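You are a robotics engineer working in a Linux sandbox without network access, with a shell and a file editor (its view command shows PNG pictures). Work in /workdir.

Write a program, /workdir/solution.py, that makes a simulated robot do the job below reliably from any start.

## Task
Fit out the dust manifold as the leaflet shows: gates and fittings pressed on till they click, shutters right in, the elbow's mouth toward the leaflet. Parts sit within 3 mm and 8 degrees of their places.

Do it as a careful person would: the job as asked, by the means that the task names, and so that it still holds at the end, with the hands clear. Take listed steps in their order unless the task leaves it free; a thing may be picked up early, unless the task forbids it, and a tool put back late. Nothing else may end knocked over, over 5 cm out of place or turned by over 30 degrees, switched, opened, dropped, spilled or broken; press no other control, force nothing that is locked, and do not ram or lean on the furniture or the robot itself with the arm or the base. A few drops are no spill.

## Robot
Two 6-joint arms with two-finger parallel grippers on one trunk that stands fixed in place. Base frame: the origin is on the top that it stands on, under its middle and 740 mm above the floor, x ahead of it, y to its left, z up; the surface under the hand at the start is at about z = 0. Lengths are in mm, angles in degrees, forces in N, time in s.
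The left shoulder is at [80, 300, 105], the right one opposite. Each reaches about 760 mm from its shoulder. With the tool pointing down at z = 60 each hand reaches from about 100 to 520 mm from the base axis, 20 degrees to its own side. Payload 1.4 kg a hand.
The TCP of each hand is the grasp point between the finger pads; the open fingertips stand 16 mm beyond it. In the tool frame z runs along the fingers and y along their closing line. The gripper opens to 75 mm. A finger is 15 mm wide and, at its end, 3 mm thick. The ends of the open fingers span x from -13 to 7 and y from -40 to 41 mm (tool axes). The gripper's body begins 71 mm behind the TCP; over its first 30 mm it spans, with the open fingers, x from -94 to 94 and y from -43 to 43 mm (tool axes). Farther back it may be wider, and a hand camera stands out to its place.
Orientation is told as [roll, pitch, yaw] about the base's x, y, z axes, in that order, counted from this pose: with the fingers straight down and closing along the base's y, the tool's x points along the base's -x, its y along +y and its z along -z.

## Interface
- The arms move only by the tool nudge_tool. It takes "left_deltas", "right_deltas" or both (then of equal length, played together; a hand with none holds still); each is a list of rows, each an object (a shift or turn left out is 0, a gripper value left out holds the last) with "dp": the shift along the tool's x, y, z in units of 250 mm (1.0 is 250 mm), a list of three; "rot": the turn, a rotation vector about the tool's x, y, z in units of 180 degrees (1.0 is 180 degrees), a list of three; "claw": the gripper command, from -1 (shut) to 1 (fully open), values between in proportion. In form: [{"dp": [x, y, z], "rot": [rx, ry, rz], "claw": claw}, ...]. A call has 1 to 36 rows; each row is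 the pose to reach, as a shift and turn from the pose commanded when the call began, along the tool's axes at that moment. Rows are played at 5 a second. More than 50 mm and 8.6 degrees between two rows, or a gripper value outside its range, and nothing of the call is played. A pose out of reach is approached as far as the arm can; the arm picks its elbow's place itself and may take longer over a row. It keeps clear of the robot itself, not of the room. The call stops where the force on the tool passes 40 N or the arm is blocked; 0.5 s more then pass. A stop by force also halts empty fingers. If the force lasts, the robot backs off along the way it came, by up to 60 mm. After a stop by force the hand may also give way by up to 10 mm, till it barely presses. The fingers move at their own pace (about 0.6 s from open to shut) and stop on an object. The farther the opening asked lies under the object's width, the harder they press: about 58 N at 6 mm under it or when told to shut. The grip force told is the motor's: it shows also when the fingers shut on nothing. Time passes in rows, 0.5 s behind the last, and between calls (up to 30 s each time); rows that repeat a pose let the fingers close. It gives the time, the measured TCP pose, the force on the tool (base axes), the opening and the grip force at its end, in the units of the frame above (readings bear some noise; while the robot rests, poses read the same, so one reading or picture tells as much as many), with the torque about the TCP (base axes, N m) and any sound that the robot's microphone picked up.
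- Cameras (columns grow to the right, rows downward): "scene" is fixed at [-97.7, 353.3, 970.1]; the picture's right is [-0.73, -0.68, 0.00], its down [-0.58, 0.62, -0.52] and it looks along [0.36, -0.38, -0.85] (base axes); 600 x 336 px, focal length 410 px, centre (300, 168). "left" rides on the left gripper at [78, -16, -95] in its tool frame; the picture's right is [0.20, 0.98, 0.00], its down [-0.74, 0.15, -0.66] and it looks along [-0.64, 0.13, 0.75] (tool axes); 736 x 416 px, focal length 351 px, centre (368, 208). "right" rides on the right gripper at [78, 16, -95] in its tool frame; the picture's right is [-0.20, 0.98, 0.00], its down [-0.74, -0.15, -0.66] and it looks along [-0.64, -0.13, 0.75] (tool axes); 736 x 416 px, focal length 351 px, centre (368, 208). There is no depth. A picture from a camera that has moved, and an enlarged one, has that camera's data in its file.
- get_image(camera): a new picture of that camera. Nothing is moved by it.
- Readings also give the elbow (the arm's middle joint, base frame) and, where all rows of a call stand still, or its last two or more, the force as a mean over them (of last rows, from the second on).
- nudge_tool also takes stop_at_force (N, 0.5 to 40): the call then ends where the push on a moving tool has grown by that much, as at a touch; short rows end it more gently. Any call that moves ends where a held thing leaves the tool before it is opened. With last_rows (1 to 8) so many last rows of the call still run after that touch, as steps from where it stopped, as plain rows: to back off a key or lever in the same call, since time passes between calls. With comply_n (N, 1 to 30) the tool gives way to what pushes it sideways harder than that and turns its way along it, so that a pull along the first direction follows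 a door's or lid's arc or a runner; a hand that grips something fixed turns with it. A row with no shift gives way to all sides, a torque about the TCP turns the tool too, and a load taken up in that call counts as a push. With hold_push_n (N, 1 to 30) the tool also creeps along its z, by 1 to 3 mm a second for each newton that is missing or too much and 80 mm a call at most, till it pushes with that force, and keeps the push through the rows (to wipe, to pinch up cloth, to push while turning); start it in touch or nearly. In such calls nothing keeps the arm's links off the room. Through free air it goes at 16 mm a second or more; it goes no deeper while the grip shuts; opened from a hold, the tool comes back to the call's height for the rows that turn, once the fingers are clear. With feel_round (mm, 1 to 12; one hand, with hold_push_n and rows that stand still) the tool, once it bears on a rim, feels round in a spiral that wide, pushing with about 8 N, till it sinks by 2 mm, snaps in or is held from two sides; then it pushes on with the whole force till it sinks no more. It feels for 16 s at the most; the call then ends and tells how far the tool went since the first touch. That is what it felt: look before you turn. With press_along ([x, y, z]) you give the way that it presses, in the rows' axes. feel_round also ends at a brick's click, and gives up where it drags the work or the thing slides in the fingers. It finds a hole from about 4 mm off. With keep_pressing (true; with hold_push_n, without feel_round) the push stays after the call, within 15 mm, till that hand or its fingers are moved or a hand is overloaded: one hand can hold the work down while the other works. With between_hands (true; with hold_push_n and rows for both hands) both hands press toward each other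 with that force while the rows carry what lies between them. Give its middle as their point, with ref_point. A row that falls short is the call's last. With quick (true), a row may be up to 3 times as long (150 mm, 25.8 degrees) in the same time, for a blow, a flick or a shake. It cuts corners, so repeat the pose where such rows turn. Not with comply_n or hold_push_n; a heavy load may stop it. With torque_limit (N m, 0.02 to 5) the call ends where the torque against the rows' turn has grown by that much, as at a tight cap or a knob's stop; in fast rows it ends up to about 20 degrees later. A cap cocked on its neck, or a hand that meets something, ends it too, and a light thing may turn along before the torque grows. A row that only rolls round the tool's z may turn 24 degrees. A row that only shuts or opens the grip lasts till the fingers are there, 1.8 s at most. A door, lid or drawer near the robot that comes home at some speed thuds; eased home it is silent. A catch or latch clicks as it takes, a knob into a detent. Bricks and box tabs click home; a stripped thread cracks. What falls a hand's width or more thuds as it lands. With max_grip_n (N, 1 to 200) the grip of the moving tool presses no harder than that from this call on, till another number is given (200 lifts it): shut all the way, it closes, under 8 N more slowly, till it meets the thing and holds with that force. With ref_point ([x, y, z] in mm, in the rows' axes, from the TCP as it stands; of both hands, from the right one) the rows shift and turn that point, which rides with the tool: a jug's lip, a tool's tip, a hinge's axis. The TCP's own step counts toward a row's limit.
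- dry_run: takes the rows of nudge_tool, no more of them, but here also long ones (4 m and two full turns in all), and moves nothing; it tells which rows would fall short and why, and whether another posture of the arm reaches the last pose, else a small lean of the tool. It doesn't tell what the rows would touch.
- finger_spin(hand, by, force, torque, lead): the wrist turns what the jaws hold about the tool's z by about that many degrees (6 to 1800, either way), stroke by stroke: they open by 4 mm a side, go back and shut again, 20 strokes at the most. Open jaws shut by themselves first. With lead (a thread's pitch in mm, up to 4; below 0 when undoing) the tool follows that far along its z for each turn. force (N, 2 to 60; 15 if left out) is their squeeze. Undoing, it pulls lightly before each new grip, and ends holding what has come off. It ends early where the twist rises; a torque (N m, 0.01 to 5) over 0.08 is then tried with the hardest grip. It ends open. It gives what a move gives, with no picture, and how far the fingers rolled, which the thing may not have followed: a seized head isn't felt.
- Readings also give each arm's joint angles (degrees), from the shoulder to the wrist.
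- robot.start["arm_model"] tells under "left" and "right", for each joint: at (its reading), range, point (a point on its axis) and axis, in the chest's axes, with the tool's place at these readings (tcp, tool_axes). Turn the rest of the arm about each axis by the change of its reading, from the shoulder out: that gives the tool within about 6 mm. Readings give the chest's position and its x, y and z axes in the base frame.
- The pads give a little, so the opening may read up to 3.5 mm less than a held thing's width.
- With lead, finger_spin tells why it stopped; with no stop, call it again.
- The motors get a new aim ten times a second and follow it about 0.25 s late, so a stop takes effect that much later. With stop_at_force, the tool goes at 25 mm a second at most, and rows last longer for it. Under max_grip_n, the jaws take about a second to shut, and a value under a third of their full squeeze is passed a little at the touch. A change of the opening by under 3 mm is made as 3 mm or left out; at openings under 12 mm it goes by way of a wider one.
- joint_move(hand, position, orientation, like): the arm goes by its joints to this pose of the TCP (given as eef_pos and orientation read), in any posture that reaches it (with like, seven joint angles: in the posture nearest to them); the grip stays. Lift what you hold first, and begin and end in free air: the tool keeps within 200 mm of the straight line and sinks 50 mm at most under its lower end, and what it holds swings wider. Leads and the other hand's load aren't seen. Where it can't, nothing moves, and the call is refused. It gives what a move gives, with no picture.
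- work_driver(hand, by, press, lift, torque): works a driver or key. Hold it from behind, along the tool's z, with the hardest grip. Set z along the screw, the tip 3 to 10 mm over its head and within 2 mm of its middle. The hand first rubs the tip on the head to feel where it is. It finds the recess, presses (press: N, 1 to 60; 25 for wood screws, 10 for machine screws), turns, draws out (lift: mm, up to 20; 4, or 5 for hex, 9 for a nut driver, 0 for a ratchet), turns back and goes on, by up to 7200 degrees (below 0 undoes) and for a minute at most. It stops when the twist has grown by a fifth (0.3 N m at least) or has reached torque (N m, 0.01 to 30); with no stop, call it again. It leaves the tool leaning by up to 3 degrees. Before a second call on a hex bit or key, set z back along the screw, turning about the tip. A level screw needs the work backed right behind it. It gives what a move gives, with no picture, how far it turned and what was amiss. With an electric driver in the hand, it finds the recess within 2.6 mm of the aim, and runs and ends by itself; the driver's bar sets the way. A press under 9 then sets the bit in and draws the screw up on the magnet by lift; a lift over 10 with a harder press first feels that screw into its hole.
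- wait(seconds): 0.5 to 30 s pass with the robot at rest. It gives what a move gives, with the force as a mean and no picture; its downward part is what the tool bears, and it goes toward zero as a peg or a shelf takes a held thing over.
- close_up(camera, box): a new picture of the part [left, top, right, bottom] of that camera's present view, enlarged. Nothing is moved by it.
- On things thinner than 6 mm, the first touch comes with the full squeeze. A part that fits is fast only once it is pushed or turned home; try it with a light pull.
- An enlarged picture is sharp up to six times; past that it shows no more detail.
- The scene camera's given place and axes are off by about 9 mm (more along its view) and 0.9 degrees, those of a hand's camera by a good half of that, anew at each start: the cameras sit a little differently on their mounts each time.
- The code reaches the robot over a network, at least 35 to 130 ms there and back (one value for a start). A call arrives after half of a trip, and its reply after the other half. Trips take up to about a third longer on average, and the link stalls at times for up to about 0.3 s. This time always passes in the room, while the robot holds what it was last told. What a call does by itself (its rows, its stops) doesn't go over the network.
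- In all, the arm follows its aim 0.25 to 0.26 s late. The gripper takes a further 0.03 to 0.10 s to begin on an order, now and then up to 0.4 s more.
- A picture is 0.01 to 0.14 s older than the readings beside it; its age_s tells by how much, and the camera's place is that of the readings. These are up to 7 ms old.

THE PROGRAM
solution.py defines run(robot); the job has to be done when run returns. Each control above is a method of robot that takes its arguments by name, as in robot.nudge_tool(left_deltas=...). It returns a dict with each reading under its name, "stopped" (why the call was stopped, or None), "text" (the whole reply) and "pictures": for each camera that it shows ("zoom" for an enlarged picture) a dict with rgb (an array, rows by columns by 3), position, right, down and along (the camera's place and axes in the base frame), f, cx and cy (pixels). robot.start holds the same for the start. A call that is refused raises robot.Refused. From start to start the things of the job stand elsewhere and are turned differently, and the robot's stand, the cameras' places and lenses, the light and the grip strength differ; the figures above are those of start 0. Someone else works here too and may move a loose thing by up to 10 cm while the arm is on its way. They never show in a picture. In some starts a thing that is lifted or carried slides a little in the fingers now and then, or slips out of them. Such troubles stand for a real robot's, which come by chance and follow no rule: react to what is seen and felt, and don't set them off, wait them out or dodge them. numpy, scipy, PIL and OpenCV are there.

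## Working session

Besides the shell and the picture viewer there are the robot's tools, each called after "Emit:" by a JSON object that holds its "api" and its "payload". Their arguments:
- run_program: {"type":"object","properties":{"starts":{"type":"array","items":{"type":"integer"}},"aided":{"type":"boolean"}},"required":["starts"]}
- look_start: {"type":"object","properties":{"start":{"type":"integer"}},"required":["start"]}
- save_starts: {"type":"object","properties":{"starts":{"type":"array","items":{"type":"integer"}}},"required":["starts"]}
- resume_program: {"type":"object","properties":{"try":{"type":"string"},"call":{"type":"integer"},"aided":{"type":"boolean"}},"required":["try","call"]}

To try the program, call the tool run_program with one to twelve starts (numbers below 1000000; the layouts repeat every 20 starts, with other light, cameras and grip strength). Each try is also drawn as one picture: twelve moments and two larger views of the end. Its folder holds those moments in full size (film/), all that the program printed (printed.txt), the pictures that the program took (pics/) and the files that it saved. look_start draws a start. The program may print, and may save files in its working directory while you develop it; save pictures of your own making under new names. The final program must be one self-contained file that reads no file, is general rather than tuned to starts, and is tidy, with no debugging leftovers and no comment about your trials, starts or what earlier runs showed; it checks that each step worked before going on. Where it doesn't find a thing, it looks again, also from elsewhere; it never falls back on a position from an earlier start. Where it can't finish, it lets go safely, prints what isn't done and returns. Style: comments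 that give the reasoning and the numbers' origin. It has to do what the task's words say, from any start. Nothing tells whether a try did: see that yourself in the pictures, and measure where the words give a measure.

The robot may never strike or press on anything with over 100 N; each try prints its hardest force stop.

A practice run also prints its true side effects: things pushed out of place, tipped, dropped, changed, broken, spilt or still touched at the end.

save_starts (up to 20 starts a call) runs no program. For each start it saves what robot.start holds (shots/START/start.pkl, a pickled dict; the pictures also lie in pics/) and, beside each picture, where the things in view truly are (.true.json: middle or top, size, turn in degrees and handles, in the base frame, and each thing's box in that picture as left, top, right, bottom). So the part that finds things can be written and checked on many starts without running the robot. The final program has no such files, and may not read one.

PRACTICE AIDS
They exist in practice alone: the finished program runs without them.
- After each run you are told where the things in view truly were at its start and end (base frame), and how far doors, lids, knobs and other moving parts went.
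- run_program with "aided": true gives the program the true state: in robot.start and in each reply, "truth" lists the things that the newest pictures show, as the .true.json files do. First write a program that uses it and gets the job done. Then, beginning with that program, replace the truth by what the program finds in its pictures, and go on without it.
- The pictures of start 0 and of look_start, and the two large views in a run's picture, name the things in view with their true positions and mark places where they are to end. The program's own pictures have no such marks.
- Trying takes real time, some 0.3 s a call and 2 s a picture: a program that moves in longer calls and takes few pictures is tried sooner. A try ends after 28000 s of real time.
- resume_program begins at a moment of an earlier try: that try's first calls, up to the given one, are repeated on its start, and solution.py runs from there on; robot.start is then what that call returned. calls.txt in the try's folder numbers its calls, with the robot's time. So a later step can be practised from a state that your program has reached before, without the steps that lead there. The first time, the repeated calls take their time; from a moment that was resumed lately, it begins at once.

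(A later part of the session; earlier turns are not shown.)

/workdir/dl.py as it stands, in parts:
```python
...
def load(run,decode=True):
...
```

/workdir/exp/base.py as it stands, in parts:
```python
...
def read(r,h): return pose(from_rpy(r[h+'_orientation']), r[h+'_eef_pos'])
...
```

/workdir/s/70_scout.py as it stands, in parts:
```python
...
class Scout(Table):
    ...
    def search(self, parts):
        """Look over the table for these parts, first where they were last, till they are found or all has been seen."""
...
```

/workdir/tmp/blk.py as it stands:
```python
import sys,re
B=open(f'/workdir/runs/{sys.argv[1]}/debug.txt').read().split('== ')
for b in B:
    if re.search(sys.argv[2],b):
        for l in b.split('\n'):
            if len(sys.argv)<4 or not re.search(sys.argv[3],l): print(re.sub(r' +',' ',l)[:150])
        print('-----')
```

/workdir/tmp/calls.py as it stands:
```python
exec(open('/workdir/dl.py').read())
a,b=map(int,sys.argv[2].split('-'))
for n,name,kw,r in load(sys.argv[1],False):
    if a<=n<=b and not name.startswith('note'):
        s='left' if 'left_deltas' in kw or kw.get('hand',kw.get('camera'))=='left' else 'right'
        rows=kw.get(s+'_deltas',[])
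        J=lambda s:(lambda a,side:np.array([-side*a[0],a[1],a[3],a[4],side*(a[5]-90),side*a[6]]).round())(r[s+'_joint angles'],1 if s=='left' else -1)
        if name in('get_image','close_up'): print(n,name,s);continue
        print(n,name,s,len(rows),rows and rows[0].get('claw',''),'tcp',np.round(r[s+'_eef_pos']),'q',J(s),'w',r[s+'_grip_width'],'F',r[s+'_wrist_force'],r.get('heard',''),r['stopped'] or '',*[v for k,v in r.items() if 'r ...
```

```bash
cd /workdir; export OMP_NUM_THREADS=1 OPENBLAS_NUM_THREADS=1; python3 tmp/blk.py 024_start56 "^orange cuff" "   run|checkpoint" | head -42; python3 tmp/calls.py 024_start56 510-535
```

```text
orange cuff right lean 22 width 49 to green [ 496.1 -269.46 89.1 0. 0. -86.49]
[485] refind orange cuff [ 1.97 0.54 4.57 0.65 0.79 -0.29] 0.57 0.45 255 [171, 174, 174]
[487] refind orange cuff [ 0.96 1.29 -0.15 -0.23 -0.06 -0.16] 0.64 0.55 298 [221, 107, 224]
 width 47.1 49 grip off [10.32 -2.09 -0.39 0.32 1.82 -0.46]
[496] in hand [-0.12 -0.23 -1.73 0.52 -1.02 -0.13] 0.67 0.60 294 178 46.7
[500] in hand [-0.05 -0.01 0.16 -0. 0.04 0.13] 0.74 0.55 278 131 46.7
[500] host [ 1.59 -0.74 -0.67 0.06 -0.04 -0.05] 0.63 0.53 215
 part from seat [-9.51 4.02 26.19 -1.11 1.42 0.07]
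[510] in hand [-1.32 0.05 0.29 -0.19 -0.54 0.06] 0.73 0.57 269 135 46.5
[510] host [-0.32 1.06 -0.87 0.04 -0.03 0.18] 0.71 0.57 169
 part from seat [ 1.16 1.57 22.79 0.49 0.31 -0.22]
[513] in hand [-0.11 -0.04 0.19 0.05 0.09 0.01] 0.74 0.56 276 140 46.5
[513] host [-0.09 -0.09 -0.32 0.01 -0.01 0.06] 0.69 0.55 152
 part from seat [-0.28 1.02 21.72 -0.1 -0.04 0.01]
 entered [-0.24 -0.25 13.87 1.41 -0.1 0.23] F [0.7 0.2 0.6] lag [ 0.95 -0.96 2.75 -1.41 1.47 0.55]
 entered [ 0.67 -0.04 2.44 -0.6 -0.13 -0.51] F [3.4 0.1 0.8] lag [-0. -1.57 2.83 2.34 1.7 1.12]
 pressed 12 [ 0.95 0.38 4.08 1.01 0.03 -0.02] F [ 1.9 1.1 12.1] lag [0.1 1.83 4.54 1.76 1.38 0.62] 
 pressed 19 [ 0.67 0.38 5.52 -0.63 -0.42 0.17] F [-1.2 -0.2 22.4] lag [ 0.93 6. 6.25 2.01 -0.24 0.52] 
 pressed 25 [ 1.76 -1.19 4.51 1.11 0.43 -1.69] F [-0.1 2.8 23.7] lag [ 0.23 5.86 6.52 4.68 1.51 -1. ] 
 pressed 31 [ 1.07 -2.63 1.35 -1.4 -0.15 0.18] F [-0.5 0.5 32.1] lag [1.11 9.21 7.98 4.49 1.5 0.44] 
 pressed 36 [ 0.62 -2.19 1.81 0.48 -0.1 -1.17] F [ 0.1 1.1 32.1] lag [ 0.97 8.45 8.86 6.62 1.93 -1.29] 
 pressed 41 [ 0.07 -0.56 1.2 -1.01 0.11 -0.07] F [0.6 0.6 4.4] lag [0. 0. 0. 0. 0. 0.] 
[522] SETBACK the orange cuff did not click
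 put down 4 [-6.48 3.24 31.37 0.83 -0.97 0.23] lag [-0.69 5.87 4.88 -7.1 -1.2 0.99] [-7.5 -0.8 34.2]
[534] refind orange cuff [ 7.27 2.72 0.87 -0.1 0.39 -0.26] 0.51 0.43 264 [123, 166]

-----
orange cuff right lean 22 width 49 to green [ 496.1 -269.46 89.1 0. 0. -11.49]
[538] refind orange cuff [0.63 0.79 0.86 0.97 0.07 0.32] 0.62 0.43 258 [175, 175]
[540] refind orange cuff [-4.25 -0.69 1.57 0.23 -2.53 -1.06] 0.43 0.36 291 [112, 117]
 [542] big lag [-0.65 1.77 1.82 -3.66 0.77 0.52] at [ 7.15 0.57 124.22 45.66 -12.93 -48.38]
 [544] big lag [-0.73 1.74 2.43 -3.88 1.23 0.46] at [ 7.16 1.07 124.22 45.3 -12.97 -48.52]
 width 59.9 49 grip off [ 5.3 0.72 11.94 -0.14 0.71 0.29]
[550] SETBACK the fingers missed the orange cuff

-----
orange cuff right lean 22 width 49 to green [ 496.1 -269.46 89.1 0. 0. 3.51]
[1057] refind orange cuff [ -5.14 -15.58 16.49 -0.45 0.2 0.03] 0.11 0.15 251 [-19, -2]
[1057] SETBACK the orange cuff is not where it was

-----
orange cuff right lean 30 width 49 to green [ 496.1 -269.46 89.1 0. 0. 3.51]
510 close_up right
511 nudge_tool right 3  tcp [ 458. -301.  128.] q [-1. 28. 68. 73.  0. -5.] w 46.5 F [-2.6, 0.1, -2.0]  
512 nudge_tool right 9  tcp [ 456. -293.  121.] q [-0. 26. 72. 69.  2. -2.] w 46.5 F [2.7, -1.0, 0.9]  
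513 close_up right
514 nudge_tool right 3  tcp [ 456. -302.  122.] q [-1. 27. 70. 71.  0. -5.] w 46.5 F [-3.0, 0.2, -0.3]  
515 nudge_tool right 16  tcp [ 454. -293.  111.] q [-0. 24. 78. 65.  2. -2.] w 46.5 F [0.7, 0.2, 0.6]  
516 nudge_tool right 19  tcp [ 454. -295.  102.] q [-0. 26. 77. 66.  2. -3.] w 46.5 F [3.4, 0.1, 0.8]  
517 nudge_tool right 8  tcp [ 453. -296.  100.] q [-0. 25. 79. 63.  2. -2.] w 46.5 F [1.9, 1.1, 12.1]  
518 nudge_tool right 11  tcp [ 453. -294.  101.] q [-0. 27. 76. 66.  2. -2.] w 46.5 F [-1.2, -0.2, 22.4]  
519 nudge_tool right 17  tcp [ 450. -295.   98.] q [-1. 25. 80. 63.  2. -4.] w 46.5 F [-0.1, 2.8, 23.7]  
520 nudge_tool right 18  tcp [ 449. -294.   96.] q [-0. 27. 77. 67.  2. -2.] w 46.5 F [-0.5, 0.5, 32.1]  
521 nudge_tool right 23  tcp [ 448. -293.   95.] q [-0. 25. 80. 64.  2. -4.] w 46.5 F [0.1, 1.1, 32.1]  
522 nudge_tool right 24  tcp [ 454. -295.  101.] q [-0. 27. 76. 66.  2. -2.] w 46.5 F [0.6, 0.6, 4.4]  stopped in row 23 (right hand): the arm was blocked (hand on something outside); the commanded pose is now the measured one
523 nudge_tool right 3  tcp [ 455. -295.  101.] q [-0. 27. 76. 66.  2. -2.] w 46.4 F [-0.3, 1.1, 0.4] snap 
524 nudge_tool right 6  tcp [ 454. -295.  103.] q [-0. 30. 71. 71.  2. -2.] w 46.4 F [-1.5, 0.2, -8.1]  
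525 joint_move right 0 [] tcp [ 455. -295.  103.] q [-0. 30. 71. 70.  2. -2.] w 46.4 F [-0.3, 0.5, -2.1]  
526 nudge_tool right 5  tcp [ 445. -294.  170.] q [-0. 19. 72. 71.  2. -2.] w 46.4 F [0.1, -0.3, -2.1] pop 
527 nudge_tool right 9  tcp [ 319. -277.   95.] q [  2. -14. 124.  49.  13.  31.] w 46.4 F [1.5, -1.0, -1.0]  
528 nudge_tool right 4  tcp [ 320. -280.   46.] q [  2.   0. 122.  49.  12.  31.] w 46.5 F [-2.7, 0.5, 4.6]  
529 nudge_tool right 7  tcp [ 318. -280.   43.] q [  1.  -1. 124.  47.  12.  31.] w 46.5 F [-4.7, -0.4, 26.8]  
530 nudge_tool right 12  tcp [ 317. -281.   41.] q [  1.  -1. 124.  47.  13.  31.] w 46.5 F [-7.5, -0.8, 34.2]  
531 nudge_tool right 6  tcp [ 319. -279.   44.] q [  1.  -2. 124.  46.  13.  31.] w 46.5 F [-0.8, -0.4, 3.0]  
532 nudge_tool right 5 0.7733333333333334 tcp [ 318. -278.   45.] q [  1.  -2. 124.  47.  13.  31.] w 66.5 F [-0.2, 0.5, 0.2]  
533 nudge_tool right 6  tcp [ 302. -287.   94.] q [ -1.  -8. 118.  59.  15.  33.] w 66.5 F [0.4, 0.7, -0.6]  
534 get_image right
535 nudge_tool right 5 0.8400000000000001 tcp [ 303. -287.   94.] q [ -2.  -8. 118.  59.  15.  33.] w 69.5 F [-0.4, -0.7, -1.4]  
```

```bash
cd /workdir; export OMP_NUM_THREADS=1 OPENBLAS_NUM_THREADS=1; cat > tmp/tr.py <<'E'
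# usage: tr.py RUN a-b nameregex : truth of things per call
exec(open('/workdir/dl.py').read())
import re
a,b=map(int,sys.argv[2].split('-'));last=None
for n,name,kw,r in load(sys.argv[1],False):
    if a<=n<=b and not name.startswith('note') and 'truth' in r:
        s='left' if 'left_deltas' in kw or kw.get('hand',kw.get('camera'))=='left' else 'right'
        T=[t for t in r['truth'] if re.search(sys.argv[3],t['name']) and (len(sys.argv)<5 or eval(sys.argv[4],{},dict(x=t['centre'][0],y=t['centre'][1],z=t['centre'][2])))]
        txt='; '.join(f"{t['name'][:7]} {np.int_(t['centre'])} y{t['yaw']:.0f} t{t['tilt']} {np.int_(t['foot_top_z'])}" for t in T)
        if txt!=last or r.get('heard'): print(n,txt,'F',r.get(s+'_wrist_force'),'w',r.get(s+'_grip_width'),r.get('heard',''))
        last=txt
E
python3 tmp/tr.py 024_start58 335-420 'shutter|green' 'abs(y-5)<45 and x>300 and z>15' | cut -c1-190| head -40; python3 tmp/blk.py 024_start56 "^orange cuff" | sed -n 1,8p
```

```text
335 gate sh [395   6  89] y-90 t0 [79 99]; green b [470   5  82] y-90 t0 [ 57 106] F None w None 
336 gate sh [394   9  95] y-90 t1 [ 84 106]; green b [470   5  82] y-90 t0 [ 57 106] F [1.8, -1.6, 1.4] w 24.8 
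337 gate sh [406   6  88] y-90 t1 [78 99]; green b [470   5  82] y-90 t0 [ 57 106] F [-1.5, 1.9, -1.9] w 24.8 
338 gate sh [411   5  88] y-90 t0 [78 99]; green b [470   5  82] y-90 t0 [ 57 106] F [-1.4, 1.0, -2.1] w 24.8 
339 gate sh [429   5  89] y-90 t0 [79 99]; green b [470   5  82] y-90 t0 [ 57 106] F [-2.8, 1.5, -1.8] w 24.8 
340 gate sh [437   5  89] y-90 t1 [ 78 100]; green b [470   5  82] y-90 t0 [ 57 106] F [-5.2, 2.2, -1.2] w 24.8 
343 gate sh [459   5  90] y-90 t0 [ 80 100]; green b [471   5  83] y-90 t0 [ 58 108] F [-5.6, 1.4, -2.6] w 24.8 pop
344 gate sh [459   5  97] y-90 t0 [ 87 107]; green b [471   5  90] y-90 t0 [ 65 115] F [-2.7, 2.8, -1.8] w 24.8 
345 gate sh [457   5  89] y-90 t0 [79 99]; green b [470   5  83] y-90 t0 [ 58 107] F [-1.3, 1.1, -1.5] w 46.1 
358 gate sh [457   5  89] y-90 t0 [79 99]; green b [471   5  83] y-90 t0 [ 58 107] F [-1.0, -0.2, 5.7] w 55.8 
359 gate sh [459   3 124] y-90 t0 [114 135]; green b [472   3 118] y-90 t0 [ 93 143] F [-2.8, 3.8, -2.8] w 55.8 
360 gate sh [459   3 124] y-90 t0 [114 134]; green b [472   3 117] y-90 t0 [ 93 142] F None w None 
361 gate sh [458   3 121] y-90 t1 [111 132]; green b [471   4 115] y-90 t1 [ 90 139] F [2.5, -1.0, -0.5] w 55.8 
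363 gate sh [457   3 110] y-90 t1 [100 121]; green b [470   4 103] y-90 t1 [ 79 128] F [3.1, -2.5, -0.4] w 55.8 
364 gate sh [465   9 129] y-89 t4 [116 142]; green b [479   9 123] y-89 t4 [ 97 150] F [0.3, -1.1, -2.3] w 55.4 
365 gate sh [459   5 108] y-90 t2 [ 96 119]; green b [472   6 102] y-90 t2 [ 76 128] F [2.7, -2.8, 0.7] w 55.4 
366 gate sh [467   7 129] y-88 t4 [116 142]; green b [480   8 123] y-88 t4 [ 96 151] F [-1.2, 1.9, -1.2] w 55.4 
367 gate sh [458   3 109] y-89 t3 [ 97 121]; green b [471   4 103] y-88 t3 [ 77 130] F [3.3, -2.2, -0.6] w 55.4 
368 gate sh [466   9 127] y-89 t4 [115 140]; green b [479  10 122] y-89 t4 [ 95 148] F [-3.0, 2.3, -1.0] w 55.4 
369 gate sh [458   6 109] y-90 t2 [ 97 120]; green b [471   6 102] y-90 t2 [ 77 128] F [2.1, -1.9, 0.7] w 55.4 
370 gate sh [466   6 126] y-88 t4 [113 139]; green b [479   7 120] y-88 t4 [ 93 147] F [-2.2, 1.3, -2.7] w 55.4 
371 gate sh [458   3 109] y-90 t2 [ 97 121]; green b [471   3 103] y-90 t2 [ 77 129] F [2.6, -2.5, 0.2] w 55.4 
373 gate sh [453   7 179] y-90 t11 [161 198]; green b [466   7 175] y-90 t11 [143 207] F [2.8, -0.4, 0.8] w 55.4 
374 gate sh [332 -31 125] y-165 t9 [109 142] F [1.2, -1.7, -0.4] w 55.4 
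375 gate sh [337 -34  69] y-166 t1 [58 79] F [-2.8, 1.7, -2.3] w 55.4 
376 gate sh [335 -29  43] y-165 t0 [33 53] F [0.5, -0.2, 0.0] w 55.4 
377 gate sh [335 -30  33] y-165 t4 [21 46] F [-0.6, 0.9, 0.4] w 55.4 
378 gate sh [335 -31  31] y-165 t4 [19 44] F [0.4, 1.9, 6.9] w 55.4 
379 gate sh [338 -34  36] y-165 t5 [23 49] F [-0.2, 1.6, -1.6] w 55.4 
380 gate sh [340 -38  31] y-165 t0 [21 41] F [-0.3, 0.6, 0.3] w 74.5 
388 gate sh [342 -39  31] y-160 t0 [21 41] F [-1.6, 2.6, -0.4] w 74.5 
389 gate sh [330 -13  25] y-151 t26 [ 0 51]; green b [342 -35  30] y-151 t26 [-5 66] F [0.7, -0.3, 1.1] w 74.5 
390 gate sh [330  -8  26] y-162 t25 [ 0 52]; green b [337 -33  30] y-162 t26 [-6 67] F [0.4, 1.7, 2.8] w 55.4 
391 gate sh [333 -12  66] y-162 t29 [38 94]; green b [342 -38  73] y-162 t28 [ 36 110] F [0.2, -0.1, -1.1] w 55.4 
393 gate sh [330  -3 126] y-160 t39 [ 93 160]; green b [340 -38 145] y-161 t37 [105 186] F [0.1, -0.1, -1.2] w 55.4 
394 gate sh [358  -7 162] y114 t19 [138 186]; green b [322 -27 145] y112 t20 [107 182] F [-0.1, -0.7, 0.5] w 55.4 
395 gate sh [361 -18 102] y115 t14 [ 82 123]; green b [324 -36  85] y113 t16 [ 51 119] F [0.3, 1.4, -1.8] w 55.4 
396 gate sh [359 -13  80] y115 t14 [ 59 100]; green b [322 -31  62] y113 t16 [29 95] F [-0.1, -0.2, 0.1] w 55.4 
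397 gate sh [360 -12  71] y115 t14 [50 91]; green b [323 -29  53] y113 t16 [20 86] F [-0.2, 0.0, 0.6] w 55.4 
398 gate sh [358 -12  61] y115 t14 [41 82]; green b [321 -29  44] y113 t16 [11 77] F [0.1, -0.5, -0.1] w 55.4 
orange cuff right lean 22 width 49 to green [ 496.1 -269.46 89.1 0. 0. -86.49]
[485] refind orange cuff [ 1.97 0.54 4.57 0.65 0.79 -0.29] 0.57 0.45 255 [171, 174, 174]
[487] refind orange cuff [ 0.96 1.29 -0.15 -0.23 -0.06 -0.16] 0.64 0.55 298 [221, 107, 224]
 run [-6.55 8.17 3.48 0.84 0.3 0.34] lag [ 1.8 1.28 0.31 -0.31 2.04 -1.98]
 run [-0.55 9.92 3.42 1.33 0.12 -0.04] lag [ 1.76 1.86 0.21 -0.7 2.22 -2.13]
 run [-1.83 10.23 3.33 1.83 0.41 -0.33] lag [ 1.92 2.05 0.87 -1.72 2.59 -2.74]
 width 47.1 49 grip off [10.32 -2.09 -0.39 0.32 1.82 -0.46]
[496] in hand [-0.12 -0.23 -1.73 0.52 -1.02 -0.13] 0.67 0.60 294 178 46.7
```

```bash
cd /workdir && wc -l s/*.py d/*.py && cat build.sh && cat s/00_head.py s/10_geometry.py s/20_mesh.py s/30_gripper.py
```

```text
    10 s/00_head.py
   190 s/10_geometry.py
    83 s/20_mesh.py
    64 s/30_gripper.py
   161 s/35_things.py
   193 s/40_vision.py
    66 s/45_manifold.py
   102 s/47_parts.py
   305 s/50_arm.py
   168 s/60_table.py
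   194 s/70_scout.py
   144 s/80_plan.py
   267 s/85_work.py
    83 s/90_run.py
     2 d/blob.py
    75 d/dev.py
    21 d/dry.py
    25 d/dry2.py
    39 d/entry.py
     0 d/fake.py
    14 d/far.py
    32 d/fric.py
    17 d/full.py
    13 d/go.py
    17 d/survey.py
  2285 total
#!/bin/bash
# usage: build.sh [dev files...]   (no args: final build)
cd /workdir
if [ $# = 0 ]; then cat s/*.py | grep -vE '^\s*(dbg|show|checkpoint)\(' > solution.py; else cat s/*.py > solution.py; fi
for f in "$@"; do cat d/$f.py >> solution.py; done
python3 -m py_compile solution.py && wc solution.py
"""Fits out the dust manifold: four gates, four shutters, and then the elbow, reducer, cuff and cap.

The arms are soft and their readings are degrees off, so all that has to be exact is measured in
the hands' pictures, by fitting meshes of the things to the edges there:
  1. Each camera is shown the manifold from several postures, which calibrates its arm.
  2. The table is searched for the parts, and a series of grips is planned for each.
  3. A part is brought to its seat with both in one picture. It is then pressed harder and harder
     till it clicks or, if it is a shutter, slid in lightly and looked at afterwards.
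A step that doesn't come off is a setback: the hand is freed, and the job goes on from what is seen.
"""
import copy
import itertools

import cv2
import numpy as np
from scipy.optimize import least_squares
from scipy.spatial.transform import Rotation


# ---------------------------------------------------------------------------------------------
# Poses: 4 x 4 matrices (or stacks of them), in mm and degrees.

UP = np.array([0, 0, 1.0])


def turn(axis, degrees):
    a = np.radians(degrees)
    T = np.tile(np.eye(4), np.shape(a) + (1, 1))
    i, j = (axis + 1) % 3, (axis + 2) % 3
    T[..., i, i], T[..., i, j], T[..., j, i], T[..., j, j] = np.cos(a), -np.sin(a), np.sin(a), np.cos(a)
    return T


def rx(degrees):
    return turn(0, degrees)


def ry(degrees):
    return turn(1, degrees)


def rz(degrees):
    return turn(2, degrees)


def shift(x, y, z):
    T = np.tile(np.eye(4), np.broadcast(x, y, z).shape + (1, 1))
    T[..., 0, 3], T[..., 1, 3], T[..., 2, 3] = x, y, z
    return T


def inv(T):
    I = np.zeros_like(T)
    I[..., :3, :3] = np.swapaxes(T[..., :3, :3], -1, -2)
    I[..., :3, 3:] = -I[..., :3, :3] @ T[..., :3, 3:]
    I[..., 3, 3] = 1
    return I


def apply(T, points):
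    points = np.asarray(points, float)
    if points.ndim == 1:
        return T[..., :3, :3] @ points + T[..., :3, 3]
    return points @ np.swapaxes(T[..., :3, :3], -1, -2) + T[..., None, :3, 3]


def norm(v):
    return np.linalg.norm(v, axis=-1)


def unit(v):
    return v / np.maximum(norm(v), 1e-9)[..., None]


def dot(a, b):
    return np.einsum('...i,...i->...', a, b)


def rotvec(T):
    return Rotation.from_matrix(T[..., :3, :3]).as_rotvec(degrees=True)


def twist(change, pivot):
    """The motion that turns by the rotation vector change[3:] about the pivot and shifts by change[:3]."""
    T = np.eye(4)
    T[:3, :3] = Rotation.from_rotvec(change[3:], degrees=True).as_matrix()
    T[:3, 3] = pivot + change[:3] - T[:3, :3] @ pivot
    return T


def between(A, B, point=(0, 0, 0)):
    """How a point of pose A shifts, and how A turns, on the way to pose B."""
    return np.r_[apply(B, point) - apply(A, point), rotvec(B @ inv(A))]


def heading(v):
    return np.degrees(np.arctan2(v[..., 1], v[..., 0]))


def wrapped(degrees):
    return (degrees + 180) % 360 - 180


# ---------------------------------------------------------------------------------------------
# Solids, for keeping clear of things: (frame, half sizes in x, y, z, rounding about z).

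def box(x0, x1, y0, y1, z0, z1):
    return shift((x0 + x1) / 2, (y0 + y1) / 2, (z0 + z1) / 2), ((x1 - x0) / 2, (y1 - y0) / 2, (z1 - z0) / 2, 0)


def drum(radius, z0, z1):
    return shift(0, 0, (z0 + z1) / 2), (0, 0, (z1 - z0) / 2, radius)


def placed(T, solids):
    return [(T @ frame, size) for frame, size in solids]


def clearance(solids, balls):
    """The gap between each ball (x, y, z, radius) and the nearest solid; gaps over 60 mm are told as 60."""
    flat = balls.reshape(-1, 4)
    gap = np.full(len(flat), 60.0)
    for frame, (a, b, c, rounding) in solids:
        near = np.flatnonzero(norm(flat[:, :3] - frame[:3, 3]) - flat[:, 3] < 60 + np.hypot(np.hypot(a, b) + rounding, c))
        if len(near):
            p = np.abs((flat[near, :3] - frame[:3, 3]) @ frame[:3, :3]) - (a, b, c)
            out = np.maximum(p, 0)
            side = np.hypot(out[:, 0], out[:, 1]) + np.minimum(np.maximum(p[:, 0], p[:, 1]), 0) - rounding
            d = np.hypot(np.maximum(side, 0), out[:, 2]) + np.minimum(np.maximum(side, p[:, 2]), 0)
            gap[near] = np.minimum(gap[near], d - flat[near, 3])
    return gap.reshape(balls.shape[:-1])


def screened(solids, eye, points):
    """Which lines of sight pass through one of the solids, each taken as a box."""
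    hit = np.zeros(np.broadcast(eye[..., 0], points[..., 0]).shape, bool)
    for frame, (a, b, c, rounding) in solids:
        half = np.array([a + 0.9 * rounding, b + 0.9 * rounding, c])
        start, way = (eye - frame[:3, 3]) @ frame[:3, :3], (points - eye) @ frame[:3, :3] + 1e-9
        t0, t1 = (-half - start) / way, (half - start) / way
        hit |= np.maximum(np.minimum(t0, t1).max(-1), 0) < np.minimum(np.maximum(t0, t1).min(-1), 1)
    return hit


def carried(T, balls):
    points = apply(T, balls[:, :3])
    return np.concatenate([points, np.broadcast_to(balls[:, 3:], points.shape[:-1] + (1,))], axis=-1)


# ---------------------------------------------------------------------------------------------
# The arms' links. Lengths and ranges are those of robot.start["arm_model"]; side is 1 for the
# left arm and -1 for the right, and the six angles count the same way on both.

DOWN = np.diag([-1.0, 1.0, -1.0, 1.0])          # the tool pointing straight down
JOINT_AXES = (2, 1, 1, 1, 0, 2)
LOWEST = np.array([-148.0, -88, 21, -88, -88, -118])      # the elbow is kept short of straight, which is 14
HIGHEST = np.array([148.0, 118, 175, 88, 88, 118])


def links(side, q):
    """The frames behind each of the six joints, and the tool's."""
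    q = np.moveaxis(np.asarray(q, float), -1, 0)
    base = shift(60, 300 * side, 105) @ rz(q[0])
    upper = base @ shift(20, 0, 0) @ ry(q[1])
    fore = upper @ shift(0, 0, 264) @ ry(q[2] - 90)
    wrist = fore @ shift(245, 0, 60) @ ry(q[3] - 90)
    knuckle = wrist @ shift(0, 0, -74) @ rx(q[4])
    hand = knuckle @ rz(q[5])
    return base, upper, fore, wrist, knuckle, hand, hand @ DOWN @ shift(44, 0, 166.3)


def tool_pose(side, q):
    return links(side, q)[-1]


def joint_angles(side, T):
    """The joint angles that put the tool at T, elbow up; NaN where it is out of reach."""
    w = apply(T, (-44, 0, -166.3)) - (60, 300 * side, 105)
    swing = heading(w)
    M = rz(-swing) @ T @ DOWN
    pitch = np.arctan2(M[..., 0, 2], M[..., 2, 2])
    r, z = np.hypot(w[..., 0], w[..., 1]) - 20 + 74 * np.sin(pitch), w[..., 2] + 74 * np.cos(pitch)
    upper, fore = 264.0, np.hypot(245, 60)
    cosine = (r * r + z * z - upper ** 2 - fore ** 2) / (2 * upper * fore)
    bend = np.arccos(np.where(np.abs(cosine) <= 1, cosine, np.nan))
    lift = np.arctan2(r, z) - np.arctan2(fore * np.sin(bend), upper + fore * np.cos(bend))
    elbow = bend + np.arctan2(60, 245)
    rest = [lift, elbow, pitch + np.pi - lift - elbow, np.arcsin(np.clip(-M[..., 1, 2], -1, 1)),
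            np.arctan2(M[..., 1, 0], M[..., 1, 1])]
    return np.stack([swing] + [np.degrees(a) for a in rest], axis=-1)


def jacobian(side, q, point):
    """Shift (mm) and turn (degrees) of a point that rides on the tool, per degree of each joint."""
    frames = links(side, q)
    axes = np.array([frame[:3, k] for frame, k in zip(frames, JOINT_AXES)])
    arms = np.array([point - frame[:3, 3] for frame in frames[:6]])
    return np.r_[np.radians(np.cross(axes, arms)).T, axes.T]


# ---------------------------------------------------------------------------------------------
# Meshes, for finding things in pictures by their edges. A skin is (corners, triangles).

def loft(rings, caps=False):
    """A skin over closed rings of equally many points; each runs anticlockwise about the way to the next."""
    rings = np.asarray(rings, float)
    count, n = rings.shape[:2]
    faces = []
    for i in range(count - 1):
        for j in range(n):
            a, b = i * n + j, i * n + (j + 1) % n
            faces += [(a, b, b + n), (a, b + n, a + n)]
    if caps:
        last = (count - 1) * n
        faces += [(0, j + 1, j) for j in range(1, n - 1)] + [(last, last + j, last + j + 1) for j in range(1, n - 1)]
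    return rings.reshape(-1, 3), np.array(faces)


def circle(radius, z, n=40):
    a = np.arange(n) * 2 * np.pi / n
    return np.c_[radius * np.cos(a), radius * np.sin(a), np.full(n, z)]


def lathe(profile, n=40):
    return loft([circle(radius, z, n) for radius, z in profile])


def block(x0, x1, y0, y1, z0, z1):
    return loft([[(x0, y0, z), (x1, y0, z), (x1, y1, z), (x0, y1, z)] for z in (z0, z1)], caps=True)


def moved(T, skin):
    return apply(T, skin[0]), skin[1]


class Mesh:
    """Triangles, which hide things, and short pieces of their edges, which show in a picture."""

    def __init__(self, *skins, piece=3.2):
        triangles, pieces = [], []
        for corners, faces in skins:
            tri = corners[faces]
            normals = np.cross(tri[:, 1] - tri[:, 0], tri[:, 2] - tri[:, 0])
            real = norm(normals) > 1e-6
            triangles.append(tri[real])
            edges = {}
            for t, normal in zip(np.round(tri[real], 4), unit(normals[real])):
                for i in range(3):
                    edges.setdefault(tuple(sorted((tuple(t[i]), tuple(t[i - 1])))), []).append(normal)
            for ends, normals in edges.items():
                flatness = normals[0] @ normals[1] if len(normals) > 1 else -1.0
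                if flatness < 0.99999:
                    a, b = np.array(ends)
                    count = int(np.ceil(norm(b - a) / piece))
                    rest = np.r_[unit(b - a), normals[0], normals[-1], flatness]
                    pieces += [np.r_[a + (b - a) * (k + 0.5) / count, rest] for k in range(count)]
        self.triangles = tri = np.concatenate(triangles)
        self.normals = np.cross(tri[:, 1] - tri[:, 0], tri[:, 2] - tri[:, 0])
        e = np.array(pieces)
        self.at, self.along, self.one_side, self.other_side = e[:, 0:3], e[:, 3:6], e[:, 6:9], e[:, 9:12]
        self.crease = e[:, 12] < 0.94           # a bend of over 20 degrees shows as a step in the shading
        self.corners = np.unique(np.round(tri.reshape(-1, 3), 3), axis=0)
        self.skin = tri.reshape(-1, 3), np.arange(3 * len(tri)).reshape(-1, 3)
        self.middle = (self.corners.min(0) + self.corners.max(0)) / 2

    def facing(self, M):
        """The triangles that face a camera, in its frame; M is the mesh's pose in that frame."""
        tri = apply(M, self.triangles[dot(inv(M)[:3, 3] - self.triangles[:, 0], self.normals) > 0])
        return tri[tri[:, :, 2].min(1) > 5]


def covered(rays, depths, triangles):
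    """Which of a camera's rays (x / z, y / z) meet a triangle nearer than the given depths."""
    if not len(triangles) or not len(rays):
        return np.zeros(len(rays), bool)
    flat = triangles[:, :, :2] / triangles[:, :, 2:]
    triangles = triangles[np.all((flat.max(1) > rays.min(0)) & (flat.min(1) < rays.max(0)), axis=1)]
    weights = np.linalg.inv(triangles[np.abs(np.linalg.det(triangles)) > 1e-3]).astype(np.float32)
    rays = np.c_[rays, np.ones(len(rays))].astype(np.float32)
    a, b, c = (rays @ weights[:, :, k].T for k in range(3))
    return np.any((np.minimum(np.minimum(a, b), c) >= 0) & ((a + b + c) * depths[:, None] > 1), axis=1)


# ---------------------------------------------------------------------------------------------
# The gripper in the tool's frame, as measured in its own and in the other hand's camera. The
# right gripper is the mirror image of the left.

FINGER_BACK = np.array([(-63, -94), (-60, -94), (-52, -74.3), (-40, -54.7), (-25, -39.3), (-10, -24.6),
                        (5, -14.0), (16, -3.7)])        # (z, x) along the edge that is far from the camera


def finger_rings(side, opening, near):
    """Cross sections of the finger that is nearer to the camera, or of the other one."""
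    base = [(-63, 24.2), (-54.5, 23.6)] if near else [(-60.5, 21.8), (-47.9, 20.8)]
    outer = np.array(base + [(-12.1, 7.1), (16, 2.7)])
    rings = []
    for z in sorted(set(outer[:, 0]) | set(FINGER_BACK[2:, 0])):
        x0, x1 = np.interp(z, *FINGER_BACK.T), np.interp(z, [-60, 16], [9.3, 7])
        y0, y1 = np.interp(z, [-52, -10], [3.7, 0]), np.interp(z, *outer.T)
        y2 = min(y1, y0 + np.interp(z, [-60, -50, 16], [21, 9, 2]))
        ring = np.array([(x0, y0, z), (x1, y0, z), (x1, y1, z), (x0, y2, z)]) + (0, opening / 2, 0)
        rings.append((ring * (1, -1, 1))[::-1] if near == (side > 0) else ring)
    return rings


def finger_skins(side, opening):
    return [loft(finger_rings(side, opening, near), caps=True) for near in (True, False)]


def gripper_skins(side, opening):
    """All of the gripper that its camera can see: the fingers, the far finger's rack and the palm."""
    rack = sorted((side * (opening / 2 - 37), side * (opening / 2 + 26)))
    return finger_skins(side, opening) + [block(-94, 11, *rack, -72, -60), block(-90, 4, -46, 46, -100, -68)]


def gripper_balls(side, opening):
    """Points on the fingers' faces, and balls that fill the palm, the motors and the camera on its stalk."""
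    balls = []
    for z in (16, 11, 5, -3, -12, -25, -40, -52, -62):
        x0 = np.interp(z, *FINGER_BACK.T)
        faces = np.interp(z, [-52, -10], [3.7, 0]), np.interp(z, [-54, -12, 16], [24, 7.1, 2.7])
        balls += [(x, s * (y + opening / 2), z, 0) for x in np.linspace(x0, 7.5, int(2 - x0 / 11))
                  for y in faces for s in (1, -1)]
    balls += [(x, y, -74, 12) for x in (-80, -55, -30, -5) for y in (-32, 0, 32)]
    balls += [(-44, 0, z, 33) for z in (-100, -135, -170)] + [(-82, 0, -100, 20)]
    balls += [(86, -18 * side, -105, 18)] + [(x, -x / 5 * side, x / 8 - 118, 10) for x in (0, 20, 40, 60)]
    return np.array(balls, float)


def arm_balls(side, q):
    """Balls that fill the arm from the middle of its upper link to the wrist's motor."""
    _, upper, fore, wrist = links(side, q)[:4]
    return np.concatenate([
        carried(upper, np.array([(0, 0, z, 45.0) for z in (110, 160, 210, 264)])),
        carried(fore, np.array([(x, 0, 60, 42.0) for x in (20, 75, 130, 185, 245)])),
        carried(wrist, np.array([(0, 0, -40, 36.0), (62, 0, -74, 42.0), (55, 0, -30, 30.0)]))], axis=-2)


def arm_solids(side, q):
    """Solids round an arm: its foot and upper link, as wide as dry_run keeps the hand off them, and the rest."""
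    _, upper, fore, wrist, _, _, tool = links(side, q)
    near = placed(shift(60, 300 * side, 0), [drum(50, 0, 140), box(-35, 40, -110, 110, 0, 66)])
    near += placed(upper, [drum(48, -45, 300)])
    far = placed(fore, [box(-35, 280, -45, 45, -35, 100)]) + placed(wrist, [box(-40, 105, -45, 45, -115, 35)])
    return near, far + placed(tool, [box(-100, 20, -62, 62, -205, 16), box(20, 105, -40, 40, -125, -85)])
```

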